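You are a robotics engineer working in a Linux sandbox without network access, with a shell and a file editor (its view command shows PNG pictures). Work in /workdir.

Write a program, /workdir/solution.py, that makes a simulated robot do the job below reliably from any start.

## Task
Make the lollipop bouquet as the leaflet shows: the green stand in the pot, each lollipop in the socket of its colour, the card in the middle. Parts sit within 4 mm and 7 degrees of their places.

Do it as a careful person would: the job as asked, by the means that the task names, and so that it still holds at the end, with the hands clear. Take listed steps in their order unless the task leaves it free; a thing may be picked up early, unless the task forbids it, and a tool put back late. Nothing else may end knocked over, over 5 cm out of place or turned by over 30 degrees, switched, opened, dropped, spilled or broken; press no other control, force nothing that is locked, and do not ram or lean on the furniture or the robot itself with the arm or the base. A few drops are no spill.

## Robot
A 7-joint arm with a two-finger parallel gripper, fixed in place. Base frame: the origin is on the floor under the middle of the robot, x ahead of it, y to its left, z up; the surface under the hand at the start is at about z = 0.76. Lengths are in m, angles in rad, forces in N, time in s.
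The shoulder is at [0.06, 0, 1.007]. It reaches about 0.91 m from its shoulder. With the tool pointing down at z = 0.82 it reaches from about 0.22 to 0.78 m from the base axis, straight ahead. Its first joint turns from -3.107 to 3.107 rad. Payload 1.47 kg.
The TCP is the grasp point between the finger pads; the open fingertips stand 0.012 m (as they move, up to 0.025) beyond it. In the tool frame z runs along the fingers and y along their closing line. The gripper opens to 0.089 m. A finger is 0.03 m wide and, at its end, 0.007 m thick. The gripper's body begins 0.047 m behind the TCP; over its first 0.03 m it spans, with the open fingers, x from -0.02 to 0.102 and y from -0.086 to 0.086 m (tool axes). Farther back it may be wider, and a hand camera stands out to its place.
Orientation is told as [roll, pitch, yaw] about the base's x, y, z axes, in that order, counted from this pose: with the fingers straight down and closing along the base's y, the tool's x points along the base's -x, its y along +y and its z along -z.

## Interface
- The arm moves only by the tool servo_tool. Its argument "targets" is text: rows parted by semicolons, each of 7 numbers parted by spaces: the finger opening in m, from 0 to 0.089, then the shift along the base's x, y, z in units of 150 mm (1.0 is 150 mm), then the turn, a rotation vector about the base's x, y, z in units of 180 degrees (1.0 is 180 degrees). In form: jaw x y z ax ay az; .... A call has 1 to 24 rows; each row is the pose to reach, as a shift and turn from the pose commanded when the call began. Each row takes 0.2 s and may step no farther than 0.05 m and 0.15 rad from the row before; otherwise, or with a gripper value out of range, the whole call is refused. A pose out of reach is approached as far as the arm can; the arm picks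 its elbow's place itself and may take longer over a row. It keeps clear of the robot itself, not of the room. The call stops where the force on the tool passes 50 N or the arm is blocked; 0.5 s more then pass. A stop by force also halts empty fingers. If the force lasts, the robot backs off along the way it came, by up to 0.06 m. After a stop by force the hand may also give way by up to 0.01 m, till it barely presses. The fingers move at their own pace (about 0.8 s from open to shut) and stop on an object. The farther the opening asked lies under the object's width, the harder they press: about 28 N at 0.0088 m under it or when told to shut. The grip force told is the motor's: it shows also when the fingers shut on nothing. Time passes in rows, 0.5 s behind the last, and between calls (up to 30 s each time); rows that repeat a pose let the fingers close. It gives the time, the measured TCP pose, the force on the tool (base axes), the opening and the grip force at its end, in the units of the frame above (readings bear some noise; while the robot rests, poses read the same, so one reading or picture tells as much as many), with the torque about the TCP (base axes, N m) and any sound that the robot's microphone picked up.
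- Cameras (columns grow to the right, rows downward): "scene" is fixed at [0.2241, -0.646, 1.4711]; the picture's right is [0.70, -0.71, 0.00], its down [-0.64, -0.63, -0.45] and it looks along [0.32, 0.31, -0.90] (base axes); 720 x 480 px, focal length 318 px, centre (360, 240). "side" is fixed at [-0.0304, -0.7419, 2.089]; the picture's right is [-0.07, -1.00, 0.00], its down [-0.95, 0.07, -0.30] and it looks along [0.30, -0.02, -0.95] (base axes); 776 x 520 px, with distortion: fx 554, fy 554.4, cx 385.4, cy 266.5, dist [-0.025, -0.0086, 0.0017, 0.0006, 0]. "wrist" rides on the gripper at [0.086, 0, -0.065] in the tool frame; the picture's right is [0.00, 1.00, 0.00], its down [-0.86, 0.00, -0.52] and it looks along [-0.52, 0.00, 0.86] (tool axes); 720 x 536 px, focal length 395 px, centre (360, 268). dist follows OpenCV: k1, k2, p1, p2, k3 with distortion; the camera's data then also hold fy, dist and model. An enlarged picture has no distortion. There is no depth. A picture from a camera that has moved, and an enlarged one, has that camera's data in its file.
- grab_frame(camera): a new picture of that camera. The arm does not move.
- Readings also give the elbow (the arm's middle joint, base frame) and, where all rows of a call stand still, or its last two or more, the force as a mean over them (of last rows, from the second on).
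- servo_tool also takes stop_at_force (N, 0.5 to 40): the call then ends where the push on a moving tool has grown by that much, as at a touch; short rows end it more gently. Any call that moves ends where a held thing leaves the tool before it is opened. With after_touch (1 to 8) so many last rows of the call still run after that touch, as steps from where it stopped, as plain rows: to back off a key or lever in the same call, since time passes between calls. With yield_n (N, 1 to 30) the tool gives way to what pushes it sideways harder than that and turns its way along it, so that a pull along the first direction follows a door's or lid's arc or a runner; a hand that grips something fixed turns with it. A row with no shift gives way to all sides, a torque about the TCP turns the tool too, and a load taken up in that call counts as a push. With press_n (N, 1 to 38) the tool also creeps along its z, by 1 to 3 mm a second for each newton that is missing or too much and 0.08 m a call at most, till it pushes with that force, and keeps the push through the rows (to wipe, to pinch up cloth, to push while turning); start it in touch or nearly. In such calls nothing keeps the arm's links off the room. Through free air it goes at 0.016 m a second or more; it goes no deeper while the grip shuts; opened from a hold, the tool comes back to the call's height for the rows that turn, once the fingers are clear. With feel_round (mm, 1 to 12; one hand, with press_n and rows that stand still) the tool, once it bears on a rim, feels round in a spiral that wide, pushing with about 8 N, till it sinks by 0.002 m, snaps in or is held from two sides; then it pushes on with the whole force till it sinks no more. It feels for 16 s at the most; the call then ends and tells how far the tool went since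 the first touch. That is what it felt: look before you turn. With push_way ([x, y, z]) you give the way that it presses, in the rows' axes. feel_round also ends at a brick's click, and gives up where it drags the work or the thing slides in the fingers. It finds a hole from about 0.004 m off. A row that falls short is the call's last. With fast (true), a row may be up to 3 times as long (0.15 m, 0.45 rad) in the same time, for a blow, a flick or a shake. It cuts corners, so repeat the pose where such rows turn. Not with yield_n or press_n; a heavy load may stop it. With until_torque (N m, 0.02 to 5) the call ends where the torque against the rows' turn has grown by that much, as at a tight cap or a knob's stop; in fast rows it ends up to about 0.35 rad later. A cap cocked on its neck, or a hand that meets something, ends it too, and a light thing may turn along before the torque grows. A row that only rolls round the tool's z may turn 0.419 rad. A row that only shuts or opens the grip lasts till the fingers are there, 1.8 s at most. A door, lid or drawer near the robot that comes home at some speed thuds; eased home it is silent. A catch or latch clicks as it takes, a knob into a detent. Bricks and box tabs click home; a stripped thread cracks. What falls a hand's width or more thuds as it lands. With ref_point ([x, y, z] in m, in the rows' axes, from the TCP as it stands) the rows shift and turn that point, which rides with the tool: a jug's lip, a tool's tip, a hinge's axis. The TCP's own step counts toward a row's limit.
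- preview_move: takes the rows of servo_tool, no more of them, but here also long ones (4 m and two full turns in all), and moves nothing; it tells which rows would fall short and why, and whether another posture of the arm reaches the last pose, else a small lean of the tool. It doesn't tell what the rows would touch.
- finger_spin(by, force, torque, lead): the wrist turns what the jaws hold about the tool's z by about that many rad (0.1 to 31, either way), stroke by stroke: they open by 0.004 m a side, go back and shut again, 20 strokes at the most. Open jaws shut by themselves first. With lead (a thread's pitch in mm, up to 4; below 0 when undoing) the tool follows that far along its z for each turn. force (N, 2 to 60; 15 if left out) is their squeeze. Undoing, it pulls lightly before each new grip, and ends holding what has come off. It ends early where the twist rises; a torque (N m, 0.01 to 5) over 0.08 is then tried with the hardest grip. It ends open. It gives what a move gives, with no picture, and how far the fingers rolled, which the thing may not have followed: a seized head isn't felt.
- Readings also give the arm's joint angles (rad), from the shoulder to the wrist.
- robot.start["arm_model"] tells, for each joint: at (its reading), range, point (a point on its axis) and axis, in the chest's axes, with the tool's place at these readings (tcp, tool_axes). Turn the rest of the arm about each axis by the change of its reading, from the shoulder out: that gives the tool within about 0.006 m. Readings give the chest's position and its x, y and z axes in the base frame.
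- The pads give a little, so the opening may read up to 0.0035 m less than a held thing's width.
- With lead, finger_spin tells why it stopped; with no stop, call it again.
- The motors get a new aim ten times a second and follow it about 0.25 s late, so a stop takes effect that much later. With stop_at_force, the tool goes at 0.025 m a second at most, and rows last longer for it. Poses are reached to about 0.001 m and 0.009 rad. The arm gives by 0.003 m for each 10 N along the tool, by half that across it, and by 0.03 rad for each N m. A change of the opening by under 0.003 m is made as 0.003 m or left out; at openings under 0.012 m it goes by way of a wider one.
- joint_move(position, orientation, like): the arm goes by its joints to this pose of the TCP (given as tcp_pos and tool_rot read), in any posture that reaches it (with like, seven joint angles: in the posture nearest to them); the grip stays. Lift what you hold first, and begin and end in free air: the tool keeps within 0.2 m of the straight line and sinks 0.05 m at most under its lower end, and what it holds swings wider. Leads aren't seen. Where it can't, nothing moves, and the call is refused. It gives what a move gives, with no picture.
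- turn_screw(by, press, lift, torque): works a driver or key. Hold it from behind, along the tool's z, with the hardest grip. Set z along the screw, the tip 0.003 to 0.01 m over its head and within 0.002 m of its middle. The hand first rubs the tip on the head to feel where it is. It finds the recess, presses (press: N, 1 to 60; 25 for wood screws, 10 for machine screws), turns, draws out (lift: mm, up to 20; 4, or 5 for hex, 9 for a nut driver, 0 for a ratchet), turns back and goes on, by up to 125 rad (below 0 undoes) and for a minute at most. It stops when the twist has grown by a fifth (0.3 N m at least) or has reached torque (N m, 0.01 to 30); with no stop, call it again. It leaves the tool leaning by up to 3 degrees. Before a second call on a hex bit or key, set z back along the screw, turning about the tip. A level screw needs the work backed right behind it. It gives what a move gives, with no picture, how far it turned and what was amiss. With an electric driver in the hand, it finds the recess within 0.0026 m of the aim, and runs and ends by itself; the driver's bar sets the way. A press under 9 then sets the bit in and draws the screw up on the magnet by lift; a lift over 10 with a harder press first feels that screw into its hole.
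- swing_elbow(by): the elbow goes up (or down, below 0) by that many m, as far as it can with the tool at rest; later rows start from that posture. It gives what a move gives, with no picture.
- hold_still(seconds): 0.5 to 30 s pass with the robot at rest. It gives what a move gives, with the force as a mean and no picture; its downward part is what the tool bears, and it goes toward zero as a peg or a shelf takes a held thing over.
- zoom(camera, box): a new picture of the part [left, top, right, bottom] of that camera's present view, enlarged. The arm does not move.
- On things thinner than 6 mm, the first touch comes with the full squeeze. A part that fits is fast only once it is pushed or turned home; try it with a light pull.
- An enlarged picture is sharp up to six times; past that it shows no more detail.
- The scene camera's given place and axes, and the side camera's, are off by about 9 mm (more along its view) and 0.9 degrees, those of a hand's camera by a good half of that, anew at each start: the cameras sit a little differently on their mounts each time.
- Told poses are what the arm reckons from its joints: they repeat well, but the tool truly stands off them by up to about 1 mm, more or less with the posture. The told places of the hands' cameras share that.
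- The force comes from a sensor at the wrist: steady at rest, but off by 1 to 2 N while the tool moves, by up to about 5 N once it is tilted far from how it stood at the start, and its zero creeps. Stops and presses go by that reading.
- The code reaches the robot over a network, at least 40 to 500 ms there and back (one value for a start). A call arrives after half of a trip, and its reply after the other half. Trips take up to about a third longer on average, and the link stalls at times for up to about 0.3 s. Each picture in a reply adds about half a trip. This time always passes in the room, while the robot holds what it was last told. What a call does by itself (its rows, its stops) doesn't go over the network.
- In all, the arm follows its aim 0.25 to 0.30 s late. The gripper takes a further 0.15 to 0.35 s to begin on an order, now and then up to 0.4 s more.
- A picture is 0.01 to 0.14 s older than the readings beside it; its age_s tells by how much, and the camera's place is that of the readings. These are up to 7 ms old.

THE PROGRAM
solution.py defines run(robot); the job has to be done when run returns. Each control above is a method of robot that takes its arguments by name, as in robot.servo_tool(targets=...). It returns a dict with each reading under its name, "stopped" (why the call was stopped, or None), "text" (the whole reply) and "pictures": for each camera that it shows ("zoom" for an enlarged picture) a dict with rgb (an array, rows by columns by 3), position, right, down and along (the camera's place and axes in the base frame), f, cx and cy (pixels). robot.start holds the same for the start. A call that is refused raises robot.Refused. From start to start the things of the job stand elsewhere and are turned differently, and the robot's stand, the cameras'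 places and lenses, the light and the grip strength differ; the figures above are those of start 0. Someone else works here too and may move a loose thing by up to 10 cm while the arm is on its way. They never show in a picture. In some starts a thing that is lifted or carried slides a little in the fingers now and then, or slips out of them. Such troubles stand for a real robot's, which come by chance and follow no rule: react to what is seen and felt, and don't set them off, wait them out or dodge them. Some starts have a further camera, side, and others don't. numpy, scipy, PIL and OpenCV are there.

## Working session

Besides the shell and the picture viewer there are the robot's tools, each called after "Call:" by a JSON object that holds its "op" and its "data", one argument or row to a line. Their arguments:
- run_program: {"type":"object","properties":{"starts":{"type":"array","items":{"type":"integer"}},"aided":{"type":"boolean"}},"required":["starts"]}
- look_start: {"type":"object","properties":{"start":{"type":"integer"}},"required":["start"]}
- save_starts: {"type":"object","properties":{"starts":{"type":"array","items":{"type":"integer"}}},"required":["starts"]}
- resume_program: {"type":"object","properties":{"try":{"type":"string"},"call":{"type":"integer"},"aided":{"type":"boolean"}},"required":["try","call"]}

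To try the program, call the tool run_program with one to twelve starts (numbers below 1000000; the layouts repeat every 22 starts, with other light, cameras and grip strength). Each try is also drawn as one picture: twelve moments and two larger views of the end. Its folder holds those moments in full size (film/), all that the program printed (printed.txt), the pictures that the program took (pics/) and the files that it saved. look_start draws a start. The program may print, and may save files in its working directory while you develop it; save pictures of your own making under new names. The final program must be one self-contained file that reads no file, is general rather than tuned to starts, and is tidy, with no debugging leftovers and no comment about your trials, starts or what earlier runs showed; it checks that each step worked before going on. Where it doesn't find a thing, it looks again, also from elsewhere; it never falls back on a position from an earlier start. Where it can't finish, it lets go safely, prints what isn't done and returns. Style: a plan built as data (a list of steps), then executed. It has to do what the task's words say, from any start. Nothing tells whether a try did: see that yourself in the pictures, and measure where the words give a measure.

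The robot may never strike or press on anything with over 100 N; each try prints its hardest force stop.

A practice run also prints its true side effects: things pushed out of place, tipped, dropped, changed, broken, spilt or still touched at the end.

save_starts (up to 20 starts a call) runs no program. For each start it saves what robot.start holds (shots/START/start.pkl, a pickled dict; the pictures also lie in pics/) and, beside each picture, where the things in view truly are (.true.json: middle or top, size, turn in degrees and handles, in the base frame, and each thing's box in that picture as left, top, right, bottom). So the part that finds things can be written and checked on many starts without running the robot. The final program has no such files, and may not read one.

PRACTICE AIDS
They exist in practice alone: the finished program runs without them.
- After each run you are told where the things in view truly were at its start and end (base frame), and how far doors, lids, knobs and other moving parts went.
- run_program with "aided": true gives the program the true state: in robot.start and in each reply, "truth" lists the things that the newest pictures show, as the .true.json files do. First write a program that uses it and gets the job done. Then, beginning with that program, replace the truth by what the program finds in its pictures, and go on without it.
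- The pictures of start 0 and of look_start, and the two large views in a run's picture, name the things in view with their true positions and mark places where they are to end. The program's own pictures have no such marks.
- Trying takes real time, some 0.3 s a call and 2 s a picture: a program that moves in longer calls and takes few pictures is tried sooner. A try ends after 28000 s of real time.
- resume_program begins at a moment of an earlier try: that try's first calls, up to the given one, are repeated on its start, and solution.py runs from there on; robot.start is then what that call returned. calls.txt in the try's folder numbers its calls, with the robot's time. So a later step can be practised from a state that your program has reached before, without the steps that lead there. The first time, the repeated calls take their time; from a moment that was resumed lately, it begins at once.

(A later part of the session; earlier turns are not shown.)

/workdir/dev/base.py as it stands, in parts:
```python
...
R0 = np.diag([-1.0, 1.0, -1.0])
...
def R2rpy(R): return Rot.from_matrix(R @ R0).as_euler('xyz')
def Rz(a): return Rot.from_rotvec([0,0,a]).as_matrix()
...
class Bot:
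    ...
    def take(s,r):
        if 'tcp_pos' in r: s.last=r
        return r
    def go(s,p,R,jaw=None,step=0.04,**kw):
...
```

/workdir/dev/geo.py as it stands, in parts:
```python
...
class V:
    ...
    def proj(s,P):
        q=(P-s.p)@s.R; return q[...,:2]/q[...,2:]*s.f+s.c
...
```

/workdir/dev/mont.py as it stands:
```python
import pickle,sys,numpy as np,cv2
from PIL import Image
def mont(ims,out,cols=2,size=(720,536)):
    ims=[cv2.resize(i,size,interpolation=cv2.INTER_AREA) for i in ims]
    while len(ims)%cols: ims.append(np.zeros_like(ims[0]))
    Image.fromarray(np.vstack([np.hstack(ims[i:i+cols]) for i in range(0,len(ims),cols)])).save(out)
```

View /workdir/pics/a.png

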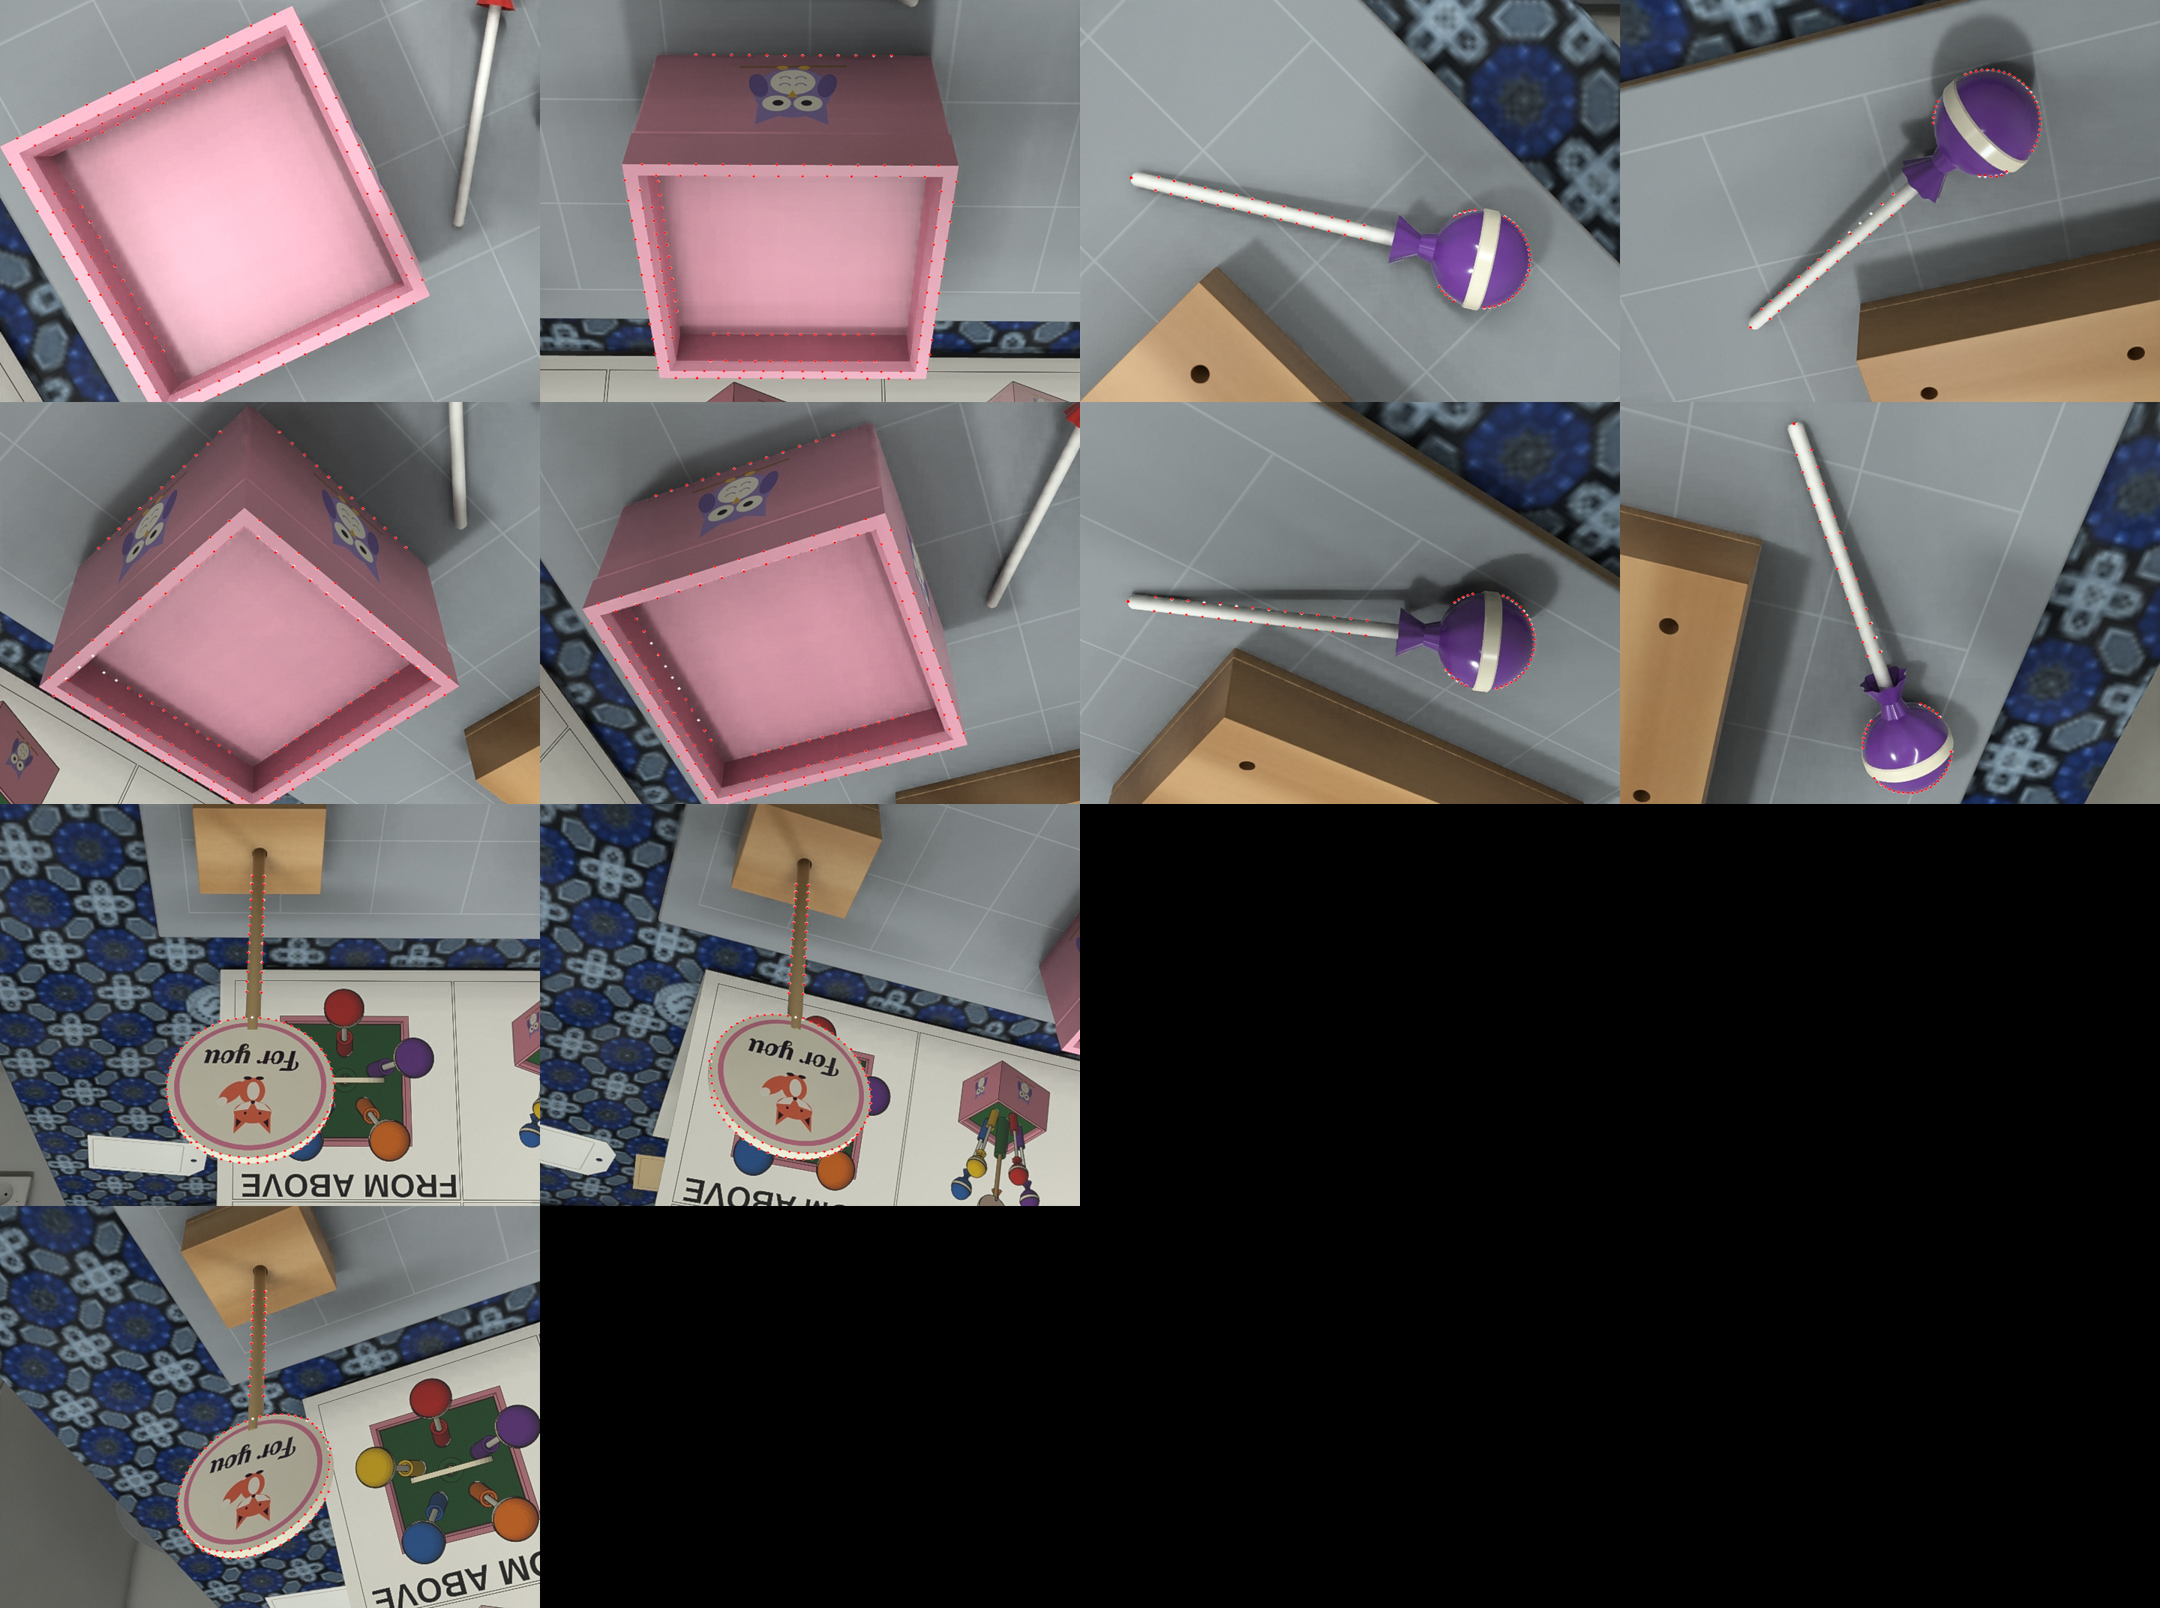

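```bash
cd /workdir/dev; cat > b1.py <<'EOF'
from geo import *
import json
def truth(s):
    T={}
    for c in ('scene','wrist','side'):
        try:
            for t in json.load(open(f'/workdir/shots/{s}/pics/000_{c}.true.json'))['things']: T[t['name']]=t
        except FileNotFoundError: pass
    return T
if __name__=='__main__':
  ims=[]
  for s in range(12):
    T=truth(s); d=pickle.load(open(f'/workdir/shots/{s}/start.pkl','rb'))
    c=T['round greeting card']; R=Rz(np.radians(c['yaw']))
    if 'grey work board' in T: o=np.array(T['grey work board']['centre'])
    else: o=np.array(c['centre'])-R@[.241,.0615,.103]
    print(s,'base',((np.array([.06,0,0])-o)@R)[:2].round(3),{k.split()[0]+k.split()[-1][0]:((np.array(t['centre'])-o)@R)[:2].round(3).tolist() for k,t in T.items()})
    pic=d['pictures']['scene']
    X,Y=np.meshgrid(np.arange(-.6,.45,.002),np.arange(.45,-.25,-.002))
    P=np.stack([X,Y,0*X],-1)@R.T+o; P[...,2]=.762
    uv=(proj(pic,P)-.5).astype(np.float32)
    ims.append(cv2.remap(pic['rgb'],uv[...,0],uv[...,1],cv2.INTER_LINEAR))
  mont(ims,'/workdir/pics/a.png',3,(525,350))
EOF
python3 b1.py
```

```text
0 base [-0.132 -0.613] {'pinkp': [0.031, 0.054], 'greens': [0.221, -0.11], 'redl': [0.043, -0.052], 'yellowl': [-0.401, 0.042], 'bluel': [0.029, -0.128], 'orangel': [-0.327, -0.136], 'purplel': [-0.12, -0.088], 'roundc': [0.241, 0.062], 'lollipoph': [-0.19, -0.001], 'greyb': [0.0, 0.0]}
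1 base [-0.17  -0.614] {'pinkp': [0.019, 0.002], 'greens': [0.249, -0.08], 'redl': [-0.299, -0.089], 'yellowl': [0.067, -0.103], 'bluel': [-0.096, -0.023], 'orangel': [-0.006, -0.116], 'purplel': [-0.284, 0.076], 'roundc': [0.241, 0.061]}
2 base [-0.132 -0.613] {'pinkp': [0.034, -0.031], 'greens': [0.165, -0.113], 'redl': [-0.337, 0.056], 'yellowl': [-0.092, -0.126], 'bluel': [-0.036, 0.063], 'orangel': [-0.255, 0.089], 'purplel': [-0.204, -0.091], 'roundc': [0.241, 0.062], 'greyb': [0.0, 0.0], 'lollipoph': [-0.19, -0.001]}
3 base [-0.183 -0.612] {'pinkp': [-0.033, -0.006], 'greens': [0.218, -0.076], 'redl': [-0.294, 0.1], 'yellowl': [-0.219, 0.146], 'bluel': [-0.195, 0.121], 'orangel': [-0.108, -0.118], 'purplel': [-0.237, -0.094], 'roundc': [0.241, 0.061]}
4 base [-0.082 -0.663] {'pinkp': [0.01, -0.066], 'greens': [0.27, -0.05], 'redl': [-0.378, -0.066], 'yellowl': [-0.266, -0.088], 'bluel': [0.108, -0.018], 'orangel': [-0.203, -0.135], 'purplel': [-0.021, 0.045], 'roundc': [0.241, 0.062]}
5 base [-0.243 -0.613] {'pinkp': [0.028, -0.069], 'greens': [0.231, -0.086], 'redl': [-0.288, 0.009], 'yellowl': [-0.252, -0.108], 'bluel': [-0.266, 0.112], 'orangel': [-0.096, -0.048], 'purplel': [-0.216, 0.094], 'roundc': [0.24, 0.062], 'greyb': [0.0, 0.0], 'lollipoph': [-0.19, -0.001]}
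6 base [-0.131 -0.6  ] {'pinkp': [-0.025, -0.003], 'greens': [0.208, -0.074], 'redl': [-0.034, -0.144], 'yellowl': [-0.374, 0.116], 'bluel': [-0.204, -0.081], 'orangel': [0.07, -0.014], 'purplel': [0.073, -0.088], 'roundc': [0.241, 0.062], 'greyb': [0.0, 0.0], 'lollipoph': [-0.19, 0.0], 'cardh': [0.241, 0.06]}
7 base [-0.232 -0.563] {'pinkp': [0.126, 0.049], 'greens': [0.137, -0.12], 'redl': [0.023, -0.02], 'yellowl': [-0.163, -0.141], 'bluel': [-0.217, 0.128], 'orangel': [-0.101, -0.05], 'purplel': [-0.209, -0.192], 'roundc': [0.241, 0.061]}
8 base [-0.132 -0.562] {'pinkp': [-0.017, 0.034], 'greens': [0.18, -0.049], 'redl': [-0.325, 0.095], 'yellowl': [-0.335, 0.027], 'bluel': [0.084, 0.069], 'orangel': [-0.061, -0.116], 'purplel': [-0.218, 0.108], 'roundc': [0.242, 0.062], 'cardh': [0.24, 0.061], 'greyb': [0.0, 0.0]}
9 base [-0.198 -0.462] {'pinkp': [-0.029, -0.015], 'greens': [0.144, 0.038], 'redl': [-0.046, -0.139], 'yellowl': [-0.13, -0.081], 'bluel': [-0.173, 0.172], 'orangel': [-0.174, -0.103], 'purplel': [-0.354, 0.087], 'roundc': [0.24, 0.062], 'lollipoph': [-0.191, -0.0], 'greyb': [0.0, 0.0]}
10 base [-0.132 -0.613] {'pinkp': [0.123, 0.038], 'greens': [-0.025, -0.095], 'redl': [-0.228, 0.078], 'yellowl': [0.054, -0.073], 'bluel': [-0.254, -0.091], 'orangel': [-0.148, -0.125], 'purplel': [0.011, 0.06], 'roundc': [0.241, 0.062], 'lollipoph': [-0.19, -0.001], 'greyb': [0.0, 0.0]}
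11 base [-0.082 -0.612] {'pinkp': [0.044, -0.051], 'greens': [0.265, -0.04], 'redl': [-0.186, 0.076], 'yellowl': [-0.079, 0.027], 'bluel': [-0.054, -0.067], 'orangel': [0.146, -0.083], 'purplel': [-0.228, -0.134], 'roundc': [0.241, 0.062], 'greyb': [0.0, 0.0], 'cardh': [0.24, 0.061]}
```

View /workdir/pics/a.png

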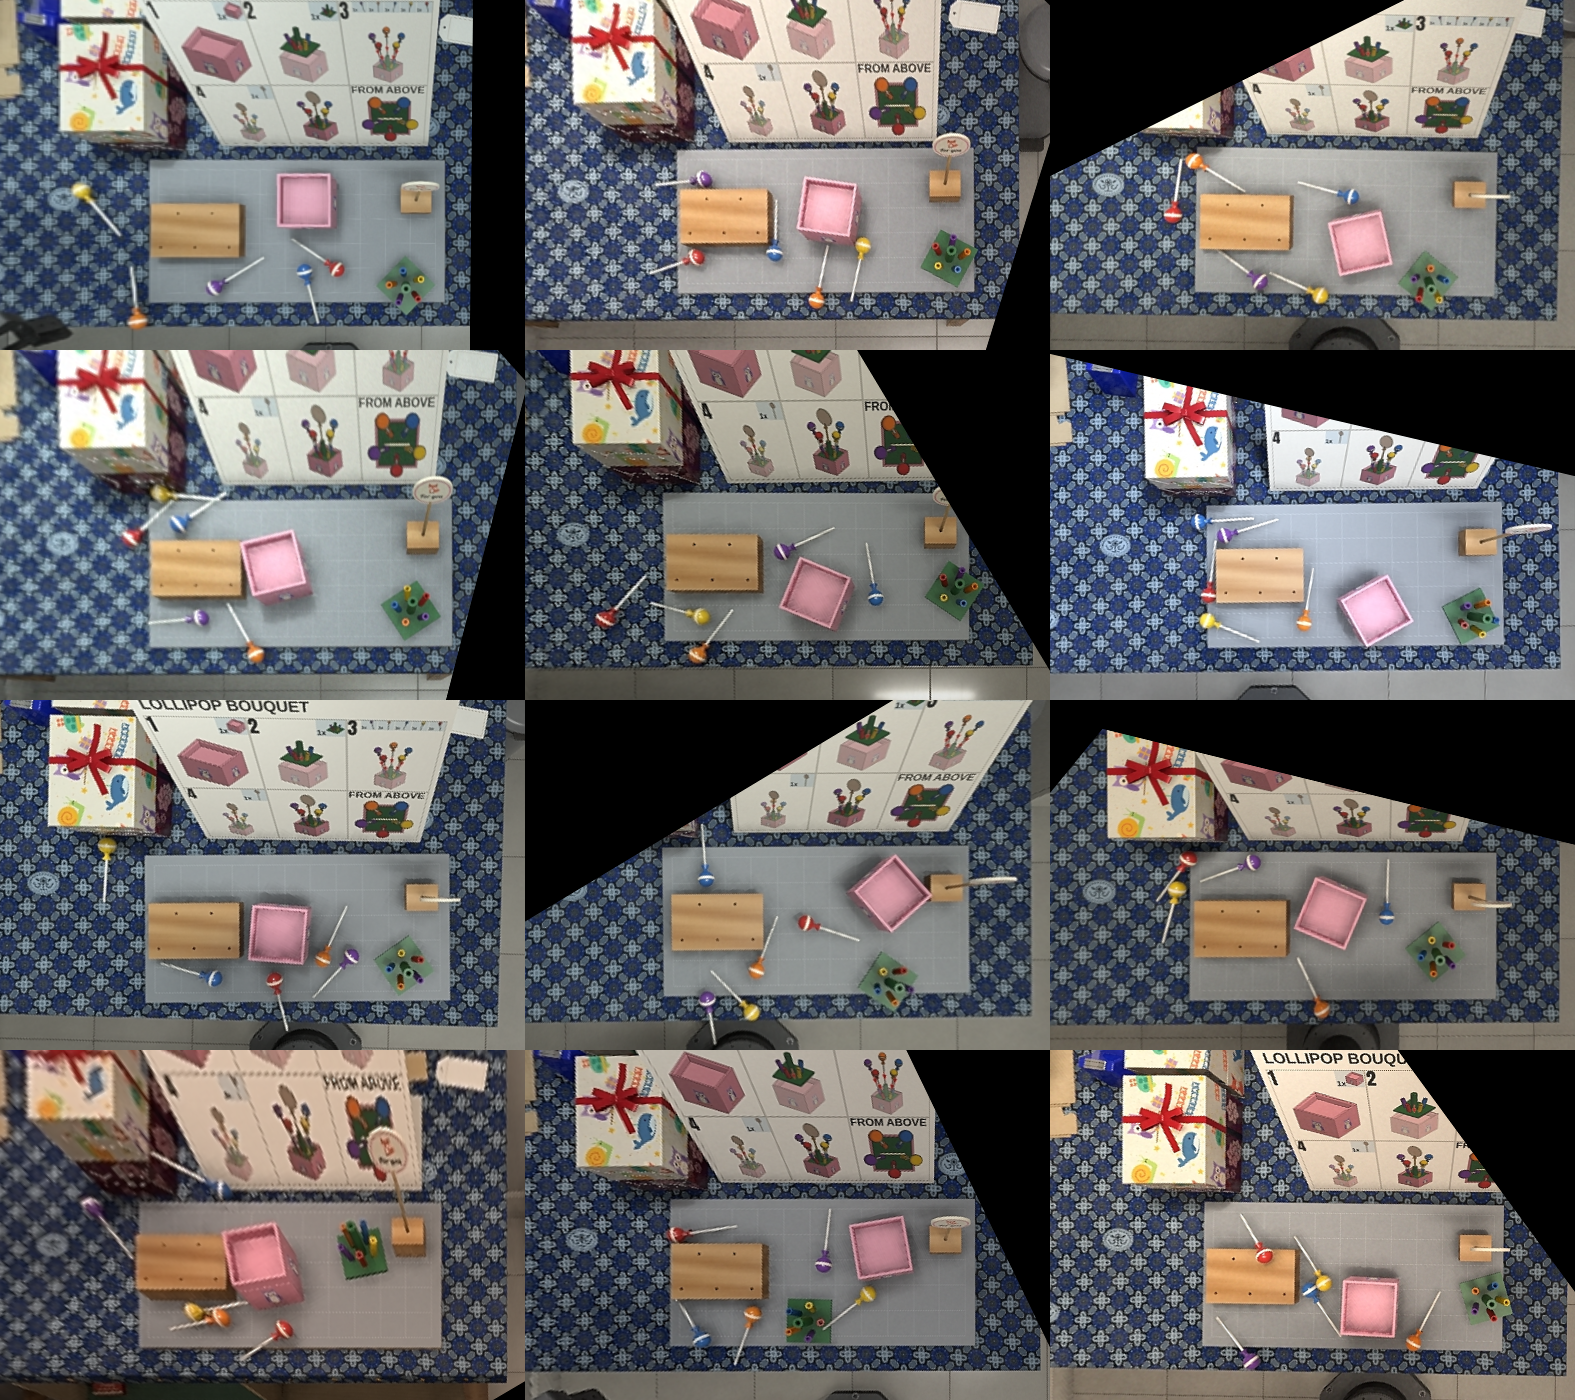

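```bash
cd /workdir; cat > dev/p3.py <<'EOF'
def run(robot):
    b=Bot(robot)
    def jm(p,R,like=None):
        t=b.last['time']
        try:
            kw={} if like is None else dict(like=like)
            r=b.take(robot.joint_move(position=list(map(float,p)),orientation=list(map(float,R2rpy(R))),**kw))
            print(like,round(r['time']-t,2),r['text'][:2000])
        except robot.Refused as e: print('refused',e)
    print(robot.preview_move(targets='0.089 0 0 0 0 0 0.5; 0.089 3 0 0 0 0 0.5'))
    az=-0.9
    R=Rz(az)@Rot.from_rotvec([0,-0.54,0]).as_matrix()@Rz(np.pi)@R0
    jm([0.42,-0.47,1.05],R,[az,0.2,0,1.5,0,1.9,0])
    jm([0.42,-0.47,1.06],R,b.last['joint angles'])
    jm([0.42,-0.47,1.06],R,[az+0.5,0.2,-0.8,1.5,0,1.9,0])
    jm([0.42,-0.47,1.06],Rz(az+0.6)@Rot.from_rotvec([0,-0.54,0]).as_matrix()@R0,[az,0.2,0,1.5,0,1.9,2.5])
    jm([0.42,-0.47,1.06],Rz(az-0.6)@Rot.from_rotvec([0,-0.54,0]).as_matrix()@R0,[az,0.2,0,1.5,0,1.9,-2.5])
EOF
cat dev/base.py dev/p3.py > solution.py
```

```text
(no output)
```

Call:
{"op": "run_program", "data": {
  "starts": [0],
  "aided": true
}}

```text
start 0: the program ran to its end; ended at 16 s after 6 calls; force stops 0; side effects: none; picture: runs/006_start0/film.png
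truly, at the start (base frame, m): pink flower pot middle [0.416, -0.587, 0.802], turned -45.0 degrees; green stand middle [0.166, -0.605, 0.801], turned -89.0 degrees; red lollipop middle [0.333, -0.521, 0.778], turned -78.0 degrees; yellow lollipop middle [0.713, -0.273, 0.769], turned 78.0 degrees; blue lollipop middle [0.289, -0.457, 0.775], turned 57.0 degrees; orange lollipop middle [0.535, -0.2, 0.769], turned -118.0 degrees; purple lollipop middle [0.422, -0.38, 0.778], turned 168.0 degrees; round greeting card middle [0.273, -0.741, 0.867], turned -135.0 degrees; lollipop holder middle [0.534, -0.392, 0.784], turned -135.0 degrees; grey work board middle [0.4, -0.527, 0.764], turned -135.0 degrees
truly, at the end (base frame, m): pink flower pot middle [0.416, -0.587, 0.802], turned -45.0 degrees; green stand middle [0.166, -0.605, 0.801], turned -89.0 degrees; red lollipop middle [0.333, -0.521, 0.778], turned -78.0 degrees; yellow lollipop middle [0.713, -0.273, 0.769], turned 78.0 degrees; blue lollipop middle [0.289, -0.457, 0.775], turned 57.0 degrees; orange lollipop middle [0.535, -0.2, 0.769], turned -118.0 degrees; purple lollipop middle [0.422, -0.38, 0.778], turned 168.0 degrees; round greeting card middle [0.273, -0.741, 0.867], turned -135.0 degrees; grey work board middle [0.4, -0.527, 0.764], turned -135.0 degrees; lollipop holder middle [0.534, -0.392, 0.784], turned -135.0 degrees; leaflet middle [0.552, -0.757, 0.893], turned -135.0 degrees; card holder middle [0.272, -0.739, 0.784], turned -135.0 degrees; gift with a red bow middle [0.79, -0.497, 0.859], turned -134.0 degrees
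, 'centre': [0.273, -0.741, 0.867], 'size': [0.06, 0.006, 0.185], 'yaw': -135.0, 'tilt': 1, 'foot_top_z': [0.774, 0.959]}, {'name': 'lollipop holder', 'centre': [0.534, -0.392, 0.784], 'size': [0.17, 0.104, 0.03], 'yaw': -135.0, 'tilt': 0, 'foot_top_z': [0.769, 0.799]}, {'name': 'grey work board', 'centre': [0.4, -0.527, 0.764], 'size': [0.6, 0.29, 0.009], 'yaw': -135.0, 'tilt': 0, 'foot_top_z': [0.76, 0.769]}], 'pictures': {}}
[-0.9, 0.2, 0, 1.5, 0, 1.9, 0] 3.9 time: 3.9
tcp_pos: [0.42, -0.4702, 1.0497]
tool_rot: [0.0, 0.541, 2.241]
contact_force: [1.1, -0.1, 0.3]
wrist_torque: [0.03, 0.16, -0.07]
width: 0.0887
grip_force: 0.0
joint angles: [-0.75, 0.017, -0.169, 1.998, 0.021, 0.586, -0.031]
elbow: [0.0951, -0.0451, 1.2988]
chest position: [0.0001, -0.0, 1.0069]
chest axes: [[1.0, 0.0, 0.0], [0.0, 1.0, 0.0001], [0.0, -0.0001, 1.0]]
[-0.75, 0.017, -0.169, 1.998, 0.021, 0.586, -0.031] 1.0 time: 4.9
tcp_pos: [0.42, -0.4702, 1.0598]
tool_rot: [0.0, 0.541, 2.24]
contact_force: [0.9, 0.1, 0.4]
wrist_torque: [0.01, 0.15, -0.06]
width: 0.0887
grip_force: 0.1
joint angles: [-0.749, 0.01, -0.171, 1.976, 0.017, 0.616, -0.028]
elbow: [0.0941, -0.044, 1.2991]
chest position: [0.0001, -0.0, 1.0069]
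chest axes: [[1.0, 0.0, 0.0], [0.0, 1.0, 0.0], [0.0, 0.0, 1.0]]
[-0.4, 0.2, -0.8, 1.5, 0, 1.9, 0] 2.7 time: 7.6
tcp_pos: [0.4202, -0.4701, 1.0601]
tool_rot: [0.0, 0.541, 2.243]
contact_force: [0.6, 0.1, 0.4]
wrist_torque: [0.0, 0.1, -0.04]
width: 0.0887
grip_force: 0.1
joint angles: [0.799, -0.56, -1.477, 1.92, -0.848, 0.838, 0.527]
elbow: [-0.0078, -0.145, 1.258]
chest position: [0.0001, -0.0, 1.0069]
chest axes: [[1.0, 0.0, 0.0], [0.0, 1.0, 0.0], [0.0, 0.0, 1.0]]
[-0.9, 0.2, 0, 1.5, 0, 1.9, 2.5] 2.7 time: 10.3
tcp_pos: [0.4205, -0.4701, 1.0597]
tool_rot: [-0.002, -0.539, -0.304]
contact_force: [0.6, 0.1, 0.0]
wrist_torque: [-0.02, 0.09, -0.03]
width: 0.0887
grip_force: 0.1
joint angles: [-0.155, 0.133, -0.915, 1.831, 0.599, 0.895, 2.1]
elbow: [0.1232, -0.052, 1.293]
chest position: [0.0001, -0.0, 1.0069]
chest axes: [[1.0, 0.0, 0.0], [0.0, 1.0, 0.0], [0.0, 0.0, 1.0]]
[-0.9, 0.2, 0, 1.5, 0, 1.9, -2.5] 5.7 time: 16.0
tcp_pos: [0.4201, -0.47, 1.0597]
tool_rot: [-0.003, -0.538, -1.496]
contact_force: [0.5, 0.0, 0.3]
wrist_torque: [0.01, 0.08, -0.04]
width: 0.0887
grip_force: 0.1
joint angles: [-1.421, 0.093, 0.627, 1.847, -0.525, 0.855, -2.176]
elbow: [0.101, -0.064, 1.2949]
chest position: [0.0001, -0.0, 1.0069]
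chest axes: [[1.0, 0.0, 0.0], [0.0, 1.0, 0.0], [0.0, 0.0, 1.0]]
```

View /workdir/runs/006_start0/film.png

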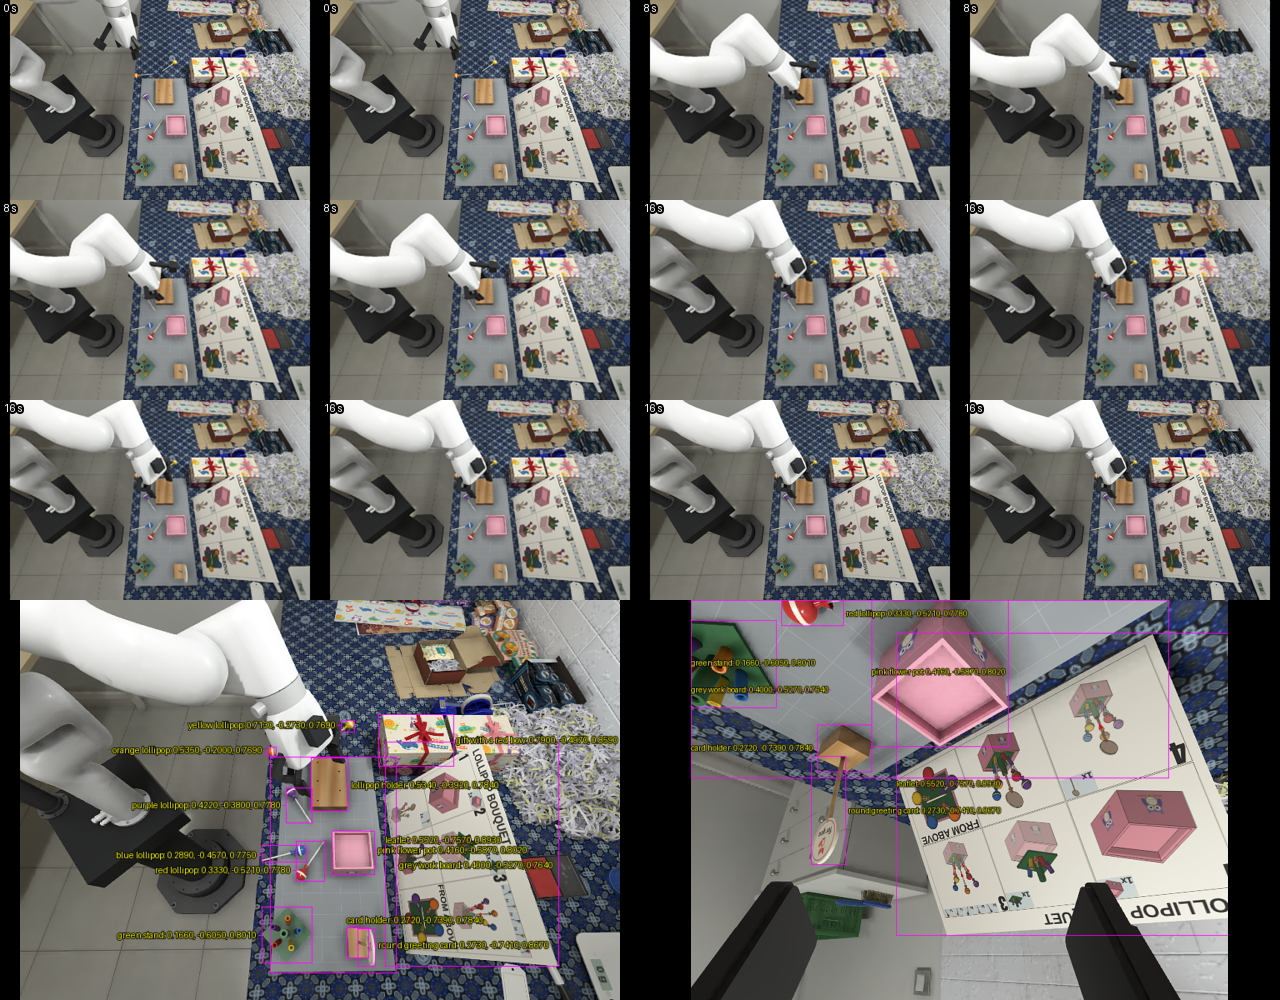

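```bash
cd /workdir; head -c 700 runs/006_start0/printed.txt; ls runs/006_start0/film
```

```text
{'stopped': None, 'text': 'would fall short: row 2 (row 2: the arm is stretched; short by 0.26 m and 0.0 rad; no clear posture reaches the last pose from here)', 'would fall short': 'row 2 (row 2: the arm is stretched; short by 0.26 m and 0.0 rad; no clear posture reaches the last pose from here)', 'truth': [{'name': 'pink flower pot', 'centre': [0.416, -0.587, 0.802], 'size': [0.098, 0.098, 0.066], 'yaw': -45.0, 'tilt': 0, 'foot_top_z': [0.769, 0.835]}, {'name': 'green stand', 'centre': [0.166, -0.605, 0.801], 'size': [0.085, 0.085, 0.064], 'yaw': -89.0, 'tilt': 0, 'foot_top_z': [0.769, 0.833]}, {'name': 'red lollipop', 'centre': [0.333, -0.521, 0.778], 'size': [0.031, 0.029, 0.127], 'yaw':00_0s.png
01_0s.png
02_8s.png
03_8s.png
04_8s.png
05_8s.png
06_16s.png
07_16s.png
08_16s.png
09_16s.png
10_16s.png
11_16s.png
```

```bash
mkdir -p /workdir/src && cd /workdir/src; cat > m1_geom.py <<'EOF'


# ---------------------------------------------------------------- geometry

X, Y, Z = np.eye(3)


def norm(v):
    return np.linalg.norm(v, axis=-1)


def unit(v):
    v = np.asarray(v, float)
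    return v / np.maximum(norm(v), 1e-12)[..., None]


def spin(vector):
    return Rotation.from_rotvec(vector).as_matrix()


def turn_between(start, end):
    """The rotation vector that takes one rotation matrix to another."""
    return Rotation.from_matrix(end @ np.swapaxes(start, -1, -2)).as_rotvec()


def angle(a, b):
    return np.arccos(np.clip(unit(a) @ unit(b), -1, 1))


def heading(azimuth, elevation=0.0):
    azimuth, elevation = np.broadcast_arrays(azimuth, elevation)
    flat = np.cos(elevation)
    return np.stack([flat * np.cos(azimuth), flat * np.sin(azimuth), np.sin(elevation)], -1)


def frame(place=(0, 0, 0), axes=np.eye(3)):
    pose = np.eye(4)
    pose[:3, :3], pose[:3, 3] = axes, place
    return pose


def upright(place, yaw):
    return frame(place, spin(yaw * Z))


def yaw_of(pose):
    return np.arctan2(pose[1, 0], pose[0, 0])


def along(place, z, x=(0.31, 0.83, 0.46)):
    """A frame with the given z axis and its x axis as near to x as can be."""
    z = unit(z)
    y = unit(np.cross(z, x))
    return frame(place, np.array([np.cross(y, z), y, z]).T)


def shifted(pose, shift):
    pose = np.array(pose)
    pose[..., :3, 3] += shift
    return pose


def turned(pose, vector, centre):
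    """The pose after a rotation about a point."""
    axes = spin(vector)
    return frame(centre - axes @ centre, axes) @ pose


def inverse(pose):
    return frame(-pose[:3, 3] @ pose[:3, :3], pose[:3, :3].T)


def put(pose, points):
    """Points from the frame (or from each of many frames) into its parent frame."""
    points = np.asarray(points, float)
    if pose.ndim == 2:
        return points @ pose[:3, :3].T + pose[:3, 3]
    return points @ np.swapaxes(pose[..., :3, :3], -1, -2) + pose[..., None, :3, 3]


def local(pose, points):
    return (points - pose[:3, 3]) @ pose[:3, :3]


def grid(*axes):
    return np.stack(np.meshgrid(*axes, indexing="ij"), -1).reshape(-1, len(axes))


def span(low, high, step):
    return np.linspace(low, high, int(np.ceil((high - low) / step - 1e-9)) + 1)


class Solid:
    """A box, a cylinder (about its z) or a ball, given by its pose and half sizes."""

    def __init__(self, kind, pose, half):
        self.kind, self.pose, self.half = kind, pose, np.array(half, float)

    def at(self, pose):
        return Solid(self.kind, pose @ self.pose, self.half)

    def gap(self, points):
        """Signed distance of the points."""
        p = local(self.pose, points)
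        if self.kind == "ball":
            return norm(p) - self.half[0]
        if self.kind == "cylinder":
            over = [np.hypot(p[..., 0], p[..., 1]) - self.half[0], np.abs(p[..., 2]) - self.half[2]]
        else:
            over = [np.abs(p[..., k]) - self.half[k] for k in range(3)]
        outside = np.sqrt(sum(np.maximum(d, 0) ** 2 for d in over))
        return outside + np.minimum(np.maximum.reduce(over), 0)

    def line_gap(self, starts, ends):
        """The least signed distance along each segment."""
        low, high = np.zeros(len(starts)), np.ones(len(starts))
        for _ in range(12):
            middle = (low + high) / 2
            gaps = self.gap(starts + (middle + [[-1e-4], [1e-4]])[..., None] * (ends - starts))
            rising = gaps[1] > gaps[0]
            low, high = np.where(rising, low, middle), np.where(rising, middle, high)
        return gaps.min(0)

    def beads(self, step):
        """Rows of (x, y, z, radius): small balls that trace the solid's surface."""
        hx, hy, hz = self.half
        if self.kind == "ball":
            points, radius = np.zeros((1, 3)), hx
        elif self.kind == "cylinder" and hz > hx:
            points, radius = np.outer(span(hx - hz, hz - hx, step), Z), hx
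        elif self.kind == "cylinder":
            rings = grid(span(0, 2 * np.pi, step / hx), [hx - hz, hx / 2, 0])
            points, radius = heading(rings[:, 0]) * rings[:, 1:], hz
        else:
            points, radius = grid(*(span(-h, h, step) for h in self.half)), 0.0
            points = points[(np.abs(points) > self.half - 1e-9).any(1)]
        return np.c_[put(self.pose, points), np.full(len(points), radius)]


def box(xs, ys, zs):
    ends = np.sort(np.array([xs, ys, zs], float))
    return Solid("box", frame(ends.mean(1)), (ends[:, 1] - ends[:, 0]) / 2)


def cylinder(a, b, radius):
    a, b = np.asarray(a, float), np.asarray(b, float)
    return Solid("cylinder", along((a + b) / 2, b - a), [radius, radius, norm(b - a) / 2])


def ball(centre, radius):
    return Solid("ball", frame(centre), [radius] * 3)


def beads_of(solids, step=0.005):
    return np.vstack([solid.beads(step) for solid in solids])


def clearance(poses, beads, solids, enough=0.05):
    """For each pose, how far the beads that ride on it stay from the solids (enough at most)."""
    poses = np.asarray(poses).reshape(-1, 4, 4)
    least = np.full(len(poses), enough)
    middle = beads[:, :3].mean(0)
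    reach = (norm(beads[:, :3] - middle) + beads[:, 3]).max()
    middles, points = put(poses, middle[None])[:, 0], put(poses, beads[:, :3])
    for solid in solids:
        near = solid.gap(middles) - reach < least
        if near.any():
            least[near] = np.minimum(least[near], (solid.gap(points[near]) - beads[:, 3]).min(1))
    return least


def hidden(eye, points, solids, margin):
    """Which points have their line of sight pass within the margin of a solid."""
    starts = points + 0.002 * unit(eye - points)
    middle = points.mean(0)
    spread = norm(points - middle).max()
    result = np.zeros(len(points), bool)
    sight = np.linspace(middle, eye, 24)
    for solid in solids:
        if solid.gap(sight).min() < spread + norm(sight[1] - sight[0]):
            result |= solid.line_gap(starts, eye) < margin
    return result
EOF
cat > m3_kin.py <<'EOF'


# ---------------------------------------------------------------- the arm

class Kinematics:
    """Forward and inverse kinematics for many postures at once, from the robot's own arm model."""

    def __init__(self, start):
        model = start["arm_model"]
        chest = frame(start["chest position"], np.array(start["chest axes"]).T)
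        self.zero = np.array(model["at"])
        self.points = put(chest, model["point"])
        self.axes = unit(np.array(model["axis"]) @ chest[:3, :3].T)
        self.tool = chest @ along(model["tcp"], model["tool_axes"][2], model["tool_axes"][0])
        self.cross = np.array([np.cross(axis, np.eye(3)).T for axis in self.axes])
        self.shoulder = self.points[0]
        low, high = np.array(model["range"]).T
        self.low, self.high = low + 0.12, high - 0.12
        self.low[[3, 5]] = 0.6, 0.2
        elbow, wrist, flange = self.points[[3, 4, 6]]
        bend = wrist + self.axes[4] * ((elbow - wrist) @ self.axes[4])
        knee = flange + self.axes[6] * ((wrist - flange) @ self.axes[6])
        self.limbs = [(3, np.c_[np.linspace(bend, wrist, 9)[:-1], np.full(8, 0.065)]),
                      (4, np.c_[wrist + np.outer([-0.04, 0, 0.04], self.axes[5]), np.full(3, 0.055)]),
                      (5, np.c_[np.linspace(knee, flange, 5), np.full(5, 0.048)])]

    def links(self, joints):
        """How each link has moved from the model's posture: (n, 7, 4, 4)."""
        change = (np.reshape(joints, (-1, 7)) - self.zero)[..., None, None]
        axes = np.eye(3) + np.sin(change) * self.cross + (1 - np.cos(change)) * (self.cross @ self.cross)
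        moves = np.zeros(axes.shape[:2] + (4, 4))
        moves[..., :3, :3], moves[..., 3, 3] = axes, 1
        moves[..., :3, 3] = self.points - (axes @ self.points[..., None])[..., 0]
        for k in range(1, 7):
            moves[:, k] = moves[:, k - 1] @ moves[:, k]
        return moves

    def forward(self, joints):
        return self.links(joints)[:, 6] @ self.tool

    def solve(self, poses, joints, rounds=25, fixed_elbow=False):
        """Joint angles near the given ones that reach the poses, and whether they do."""
        poses = np.asarray(poses).reshape(-1, 4, 4)
        joints = np.array(np.broadcast_to(joints, (len(poses), 7)))
        for count in range(rounds + 1):
            moves = self.links(joints)
            tools = moves[:, 6] @ self.tool
            miss = np.c_[poses[:, :3, 3] - tools[:, :3, 3],
                         0.25 * turn_between(tools[:, :3, :3], poses[:, :3, :3])]
            if count == rounds or np.abs(miss).max() < 2e-5:
                break
            axes = (moves[..., :3, :3] @ self.axes[..., None])[..., 0]
            points = (moves[..., :3, :3] @ self.points[..., None])[..., 0] + moves[..., :3, 3]
            rates = np.concatenate([np.cross(axes, tools[:, None, :3, 3] - points), 0.25 * axes], -1)
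            if fixed_elbow:
                rates[:, 2] = 0
            normal = np.swapaxes(rates, 1, 2) @ rates + 1e-4 * np.eye(6)
            step = (rates @ np.linalg.solve(normal, miss[..., None]))[..., 0]
            joints += step / np.maximum(1, np.abs(step).max(1, keepdims=True) / 0.5)
            joints[:, 3] = np.clip(joints[:, 3], 0.5, 3.1)
        joints[:, [4, 6]] = (joints[:, [4, 6]] + np.pi) % (2 * np.pi) - np.pi
        return joints, (norm(miss) < 3e-4) & (self.room(joints) > 0)

    def room(self, joints):
        """How far the postures are from the nearest joint limit or awkward angle."""
        return np.minimum(joints - self.low, self.high - joints).min(-1)

    def postures(self, poses):
        """An elbow-up posture for each pose, and its room (below zero where there is none)."""
        poses = np.asarray(poses).reshape(-1, 4, 4)
        best, merit = np.zeros((len(poses), 7)), np.full(len(poses), -1.0)
        wrists = put(poses, [[0, 0, -0.25]])[:, 0] - self.shoulder
        for swivel in (0.0, 0.6, -0.6):
            todo = np.flatnonzero((merit < 0.25) & (norm(wrists) < 0.73))
            if not len(todo):
                break
            seeds = np.tile([0, 0.3, swivel, 1.5, 0, 1.4, 0], (len(todo), 1))
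            seeds[:, 0] = np.arctan2(wrists[todo, 1], wrists[todo, 0]) - 0.8 * swivel
            rest = turn_between(self.forward(seeds)[:, :3, :3], poses[todo, :3, :3])
            seeds[:, 6] = -rest[:, 2]
            joints, good = self.solve(poses[todo], seeds, fixed_elbow=True)
            value = np.where(good, self.room(joints) * (0.6 if swivel else 1), -1)
            better = value > merit[todo]
            best[todo[better]], merit[todo[better]] = joints[better], value[better]
        return best, merit

    def clearance(self, joints, solids):
        moves = self.links(joints)
        return np.min([clearance(moves[:, link], beads, solids) for link, beads in self.limbs], 0)
EOF
cat > m0_head.py <<'EOF'
"""Builds the lollipop bouquet."""
import itertools
from collections import namedtuple
from functools import cached_property, lru_cache

import cv2
import numpy as np
from scipy.ndimage import gaussian_filter1d
from scipy.optimize import least_squares
from scipy.spatial.transform import Rotation
EOF
cd ..; cat > dev/p4.py <<'EOF'
def run(robot):
    b=Bot(robot); K=Kinematics(robot.start); data=[]
    T0={t['name']:t for t in robot.start['truth']}
    def jm(T):
        q,m=K.postures(T); t=b.last['time']; q0=np.array(b.last['joint angles'])
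        r=b.take(robot.joint_move(position=T[:3,3].tolist(),orientation=R2rpy(T[:3,:3]).tolist(),like=q[0].tolist()))
        print(m,q[0].round(3),r['joint angles'],round(r['time']-t,2),np.abs(q[0]-q0).max().round(2),r['stopped'])
    def zoomat(cam,pic,target,size):
        uv=proj(pic,target); h=size/2*pic['f']/((target-pic['position'])@pic['along'])
        H,W=pic['rgb'].shape[:2]
        box=[int(max(0,uv[0]-h*W/H)),int(max(0,uv[1]-h)),int(min(W,uv[0]+h*W/H)),int(min(H,uv[1]+h))]
        return robot.zoom(camera=cam,box=box)['pictures']['zoom']
    sc=robot.start['pictures']['scene']
    def rec(tag,pic):
        data.append(dict(tag=tag,p=b.pose()[0],R=b.pose()[1],zoom=pic,q=b.last['joint angles'],w=b.last['width']))
    out=heading(-1.0); 
    for x in (Z,np.cross(Z,out)):
        jm(along([.37,-.55,1.12],out*.9-Z*.3,x))
        for w in (0.089,0.036,0.012):
            b.go(*b.pose(),jaw=w); b.take(robot.hold_still(seconds=1))
            rec('side',zoomat('scene',sc,b.pose()[0]-b.pose()[1][:,2]*.06,.22))
        rec('arm',robot.grab_frame(camera='scene')['pictures']['scene'])
    jm(along([.42,-.62,1.0],heading(-.78,-.5),Z))
    for w in (0.089,0.06,0.036,0.012):
        b.go(*b.pose(),jaw=w); b.take(robot.hold_still(seconds=1))
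        rec('fing',robot.grab_frame(camera='wrist')['pictures']['wrist'])
        rec('fingz',robot.zoom(camera='wrist',box=[200,300,520,536] if w<.05 else [20,300,340,536])['pictures']['zoom'])
    pickle.dump(data,open('data.pkl','wb'))
EOF
cat dev/base.py src/m0_head.py src/m1_geom.py src/m3_kin.py dev/p4.py > solution.py
python3 - <<'EOF'
exec(open('solution.py').read())
d=pickle.load(open('shots/0/start.pkl','rb')); K=Kinematics(d)
out=heading(-1.0)
for T in [along([.37,-.55,1.12],out*.9-Z*.3,x) for x in (Z,np.cross(Z,out))]+[along([.42,-.62,1.0],heading(-.78,-.5),Z)]:
    print(K.postures(T))
for x in pickle.load(open('runs/005_start0/data.pkl','rb')):
    if 'q' in x: print((K.forward(x['q'])[0,:3,3]-x['p']).round(4),end=' ')
rng=np.random.default_rng(0)
Ts=np.array([along([rng.uniform(.2,.6),rng.uniform(-.6,-.3),.8],heading(rng.uniform(-3.14,3.14),-rng.uniform(.6,1.57)),rng.normal(size=3)) for _ in range(500)])
t=time.time(); q,m=K.postures(Ts); print(time.time()-t,(m>0).mean())
EOF
```

```text
(array([[0., 0., 0., 0., 0., 0., 0.]]), array([-1.]))
(array([[0., 0., 0., 0., 0., 0., 0.]]), array([-1.]))
(array([[-0.53443529,  0.48190049, -0.6       ,  1.72752033,  1.867223  ,
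         0.40311021, -1.79058515]]), array([0.12186613]))
[ 0.0002  0.0003 -0.0001] [ 0.0009  0.0004 -0.0004] [-0.0002 -0.0005  0.0004] [0.0004 0.0002 0.    ] [-0.0007  0.     -0.0008] [0.0002 0.     0.0001] [-0.     -0.0003  0.0003] [-0.      0.0001  0.0003] [0.0003 0.0001 0.0005] [ 0.0001  0.0004 -0.0006] [0.001  0.0004 0.0007] [0.0006 0.0002 0.0003] [ 0.0004  0.0004 -0.001 ] 0.0650184154510498 0.752
```

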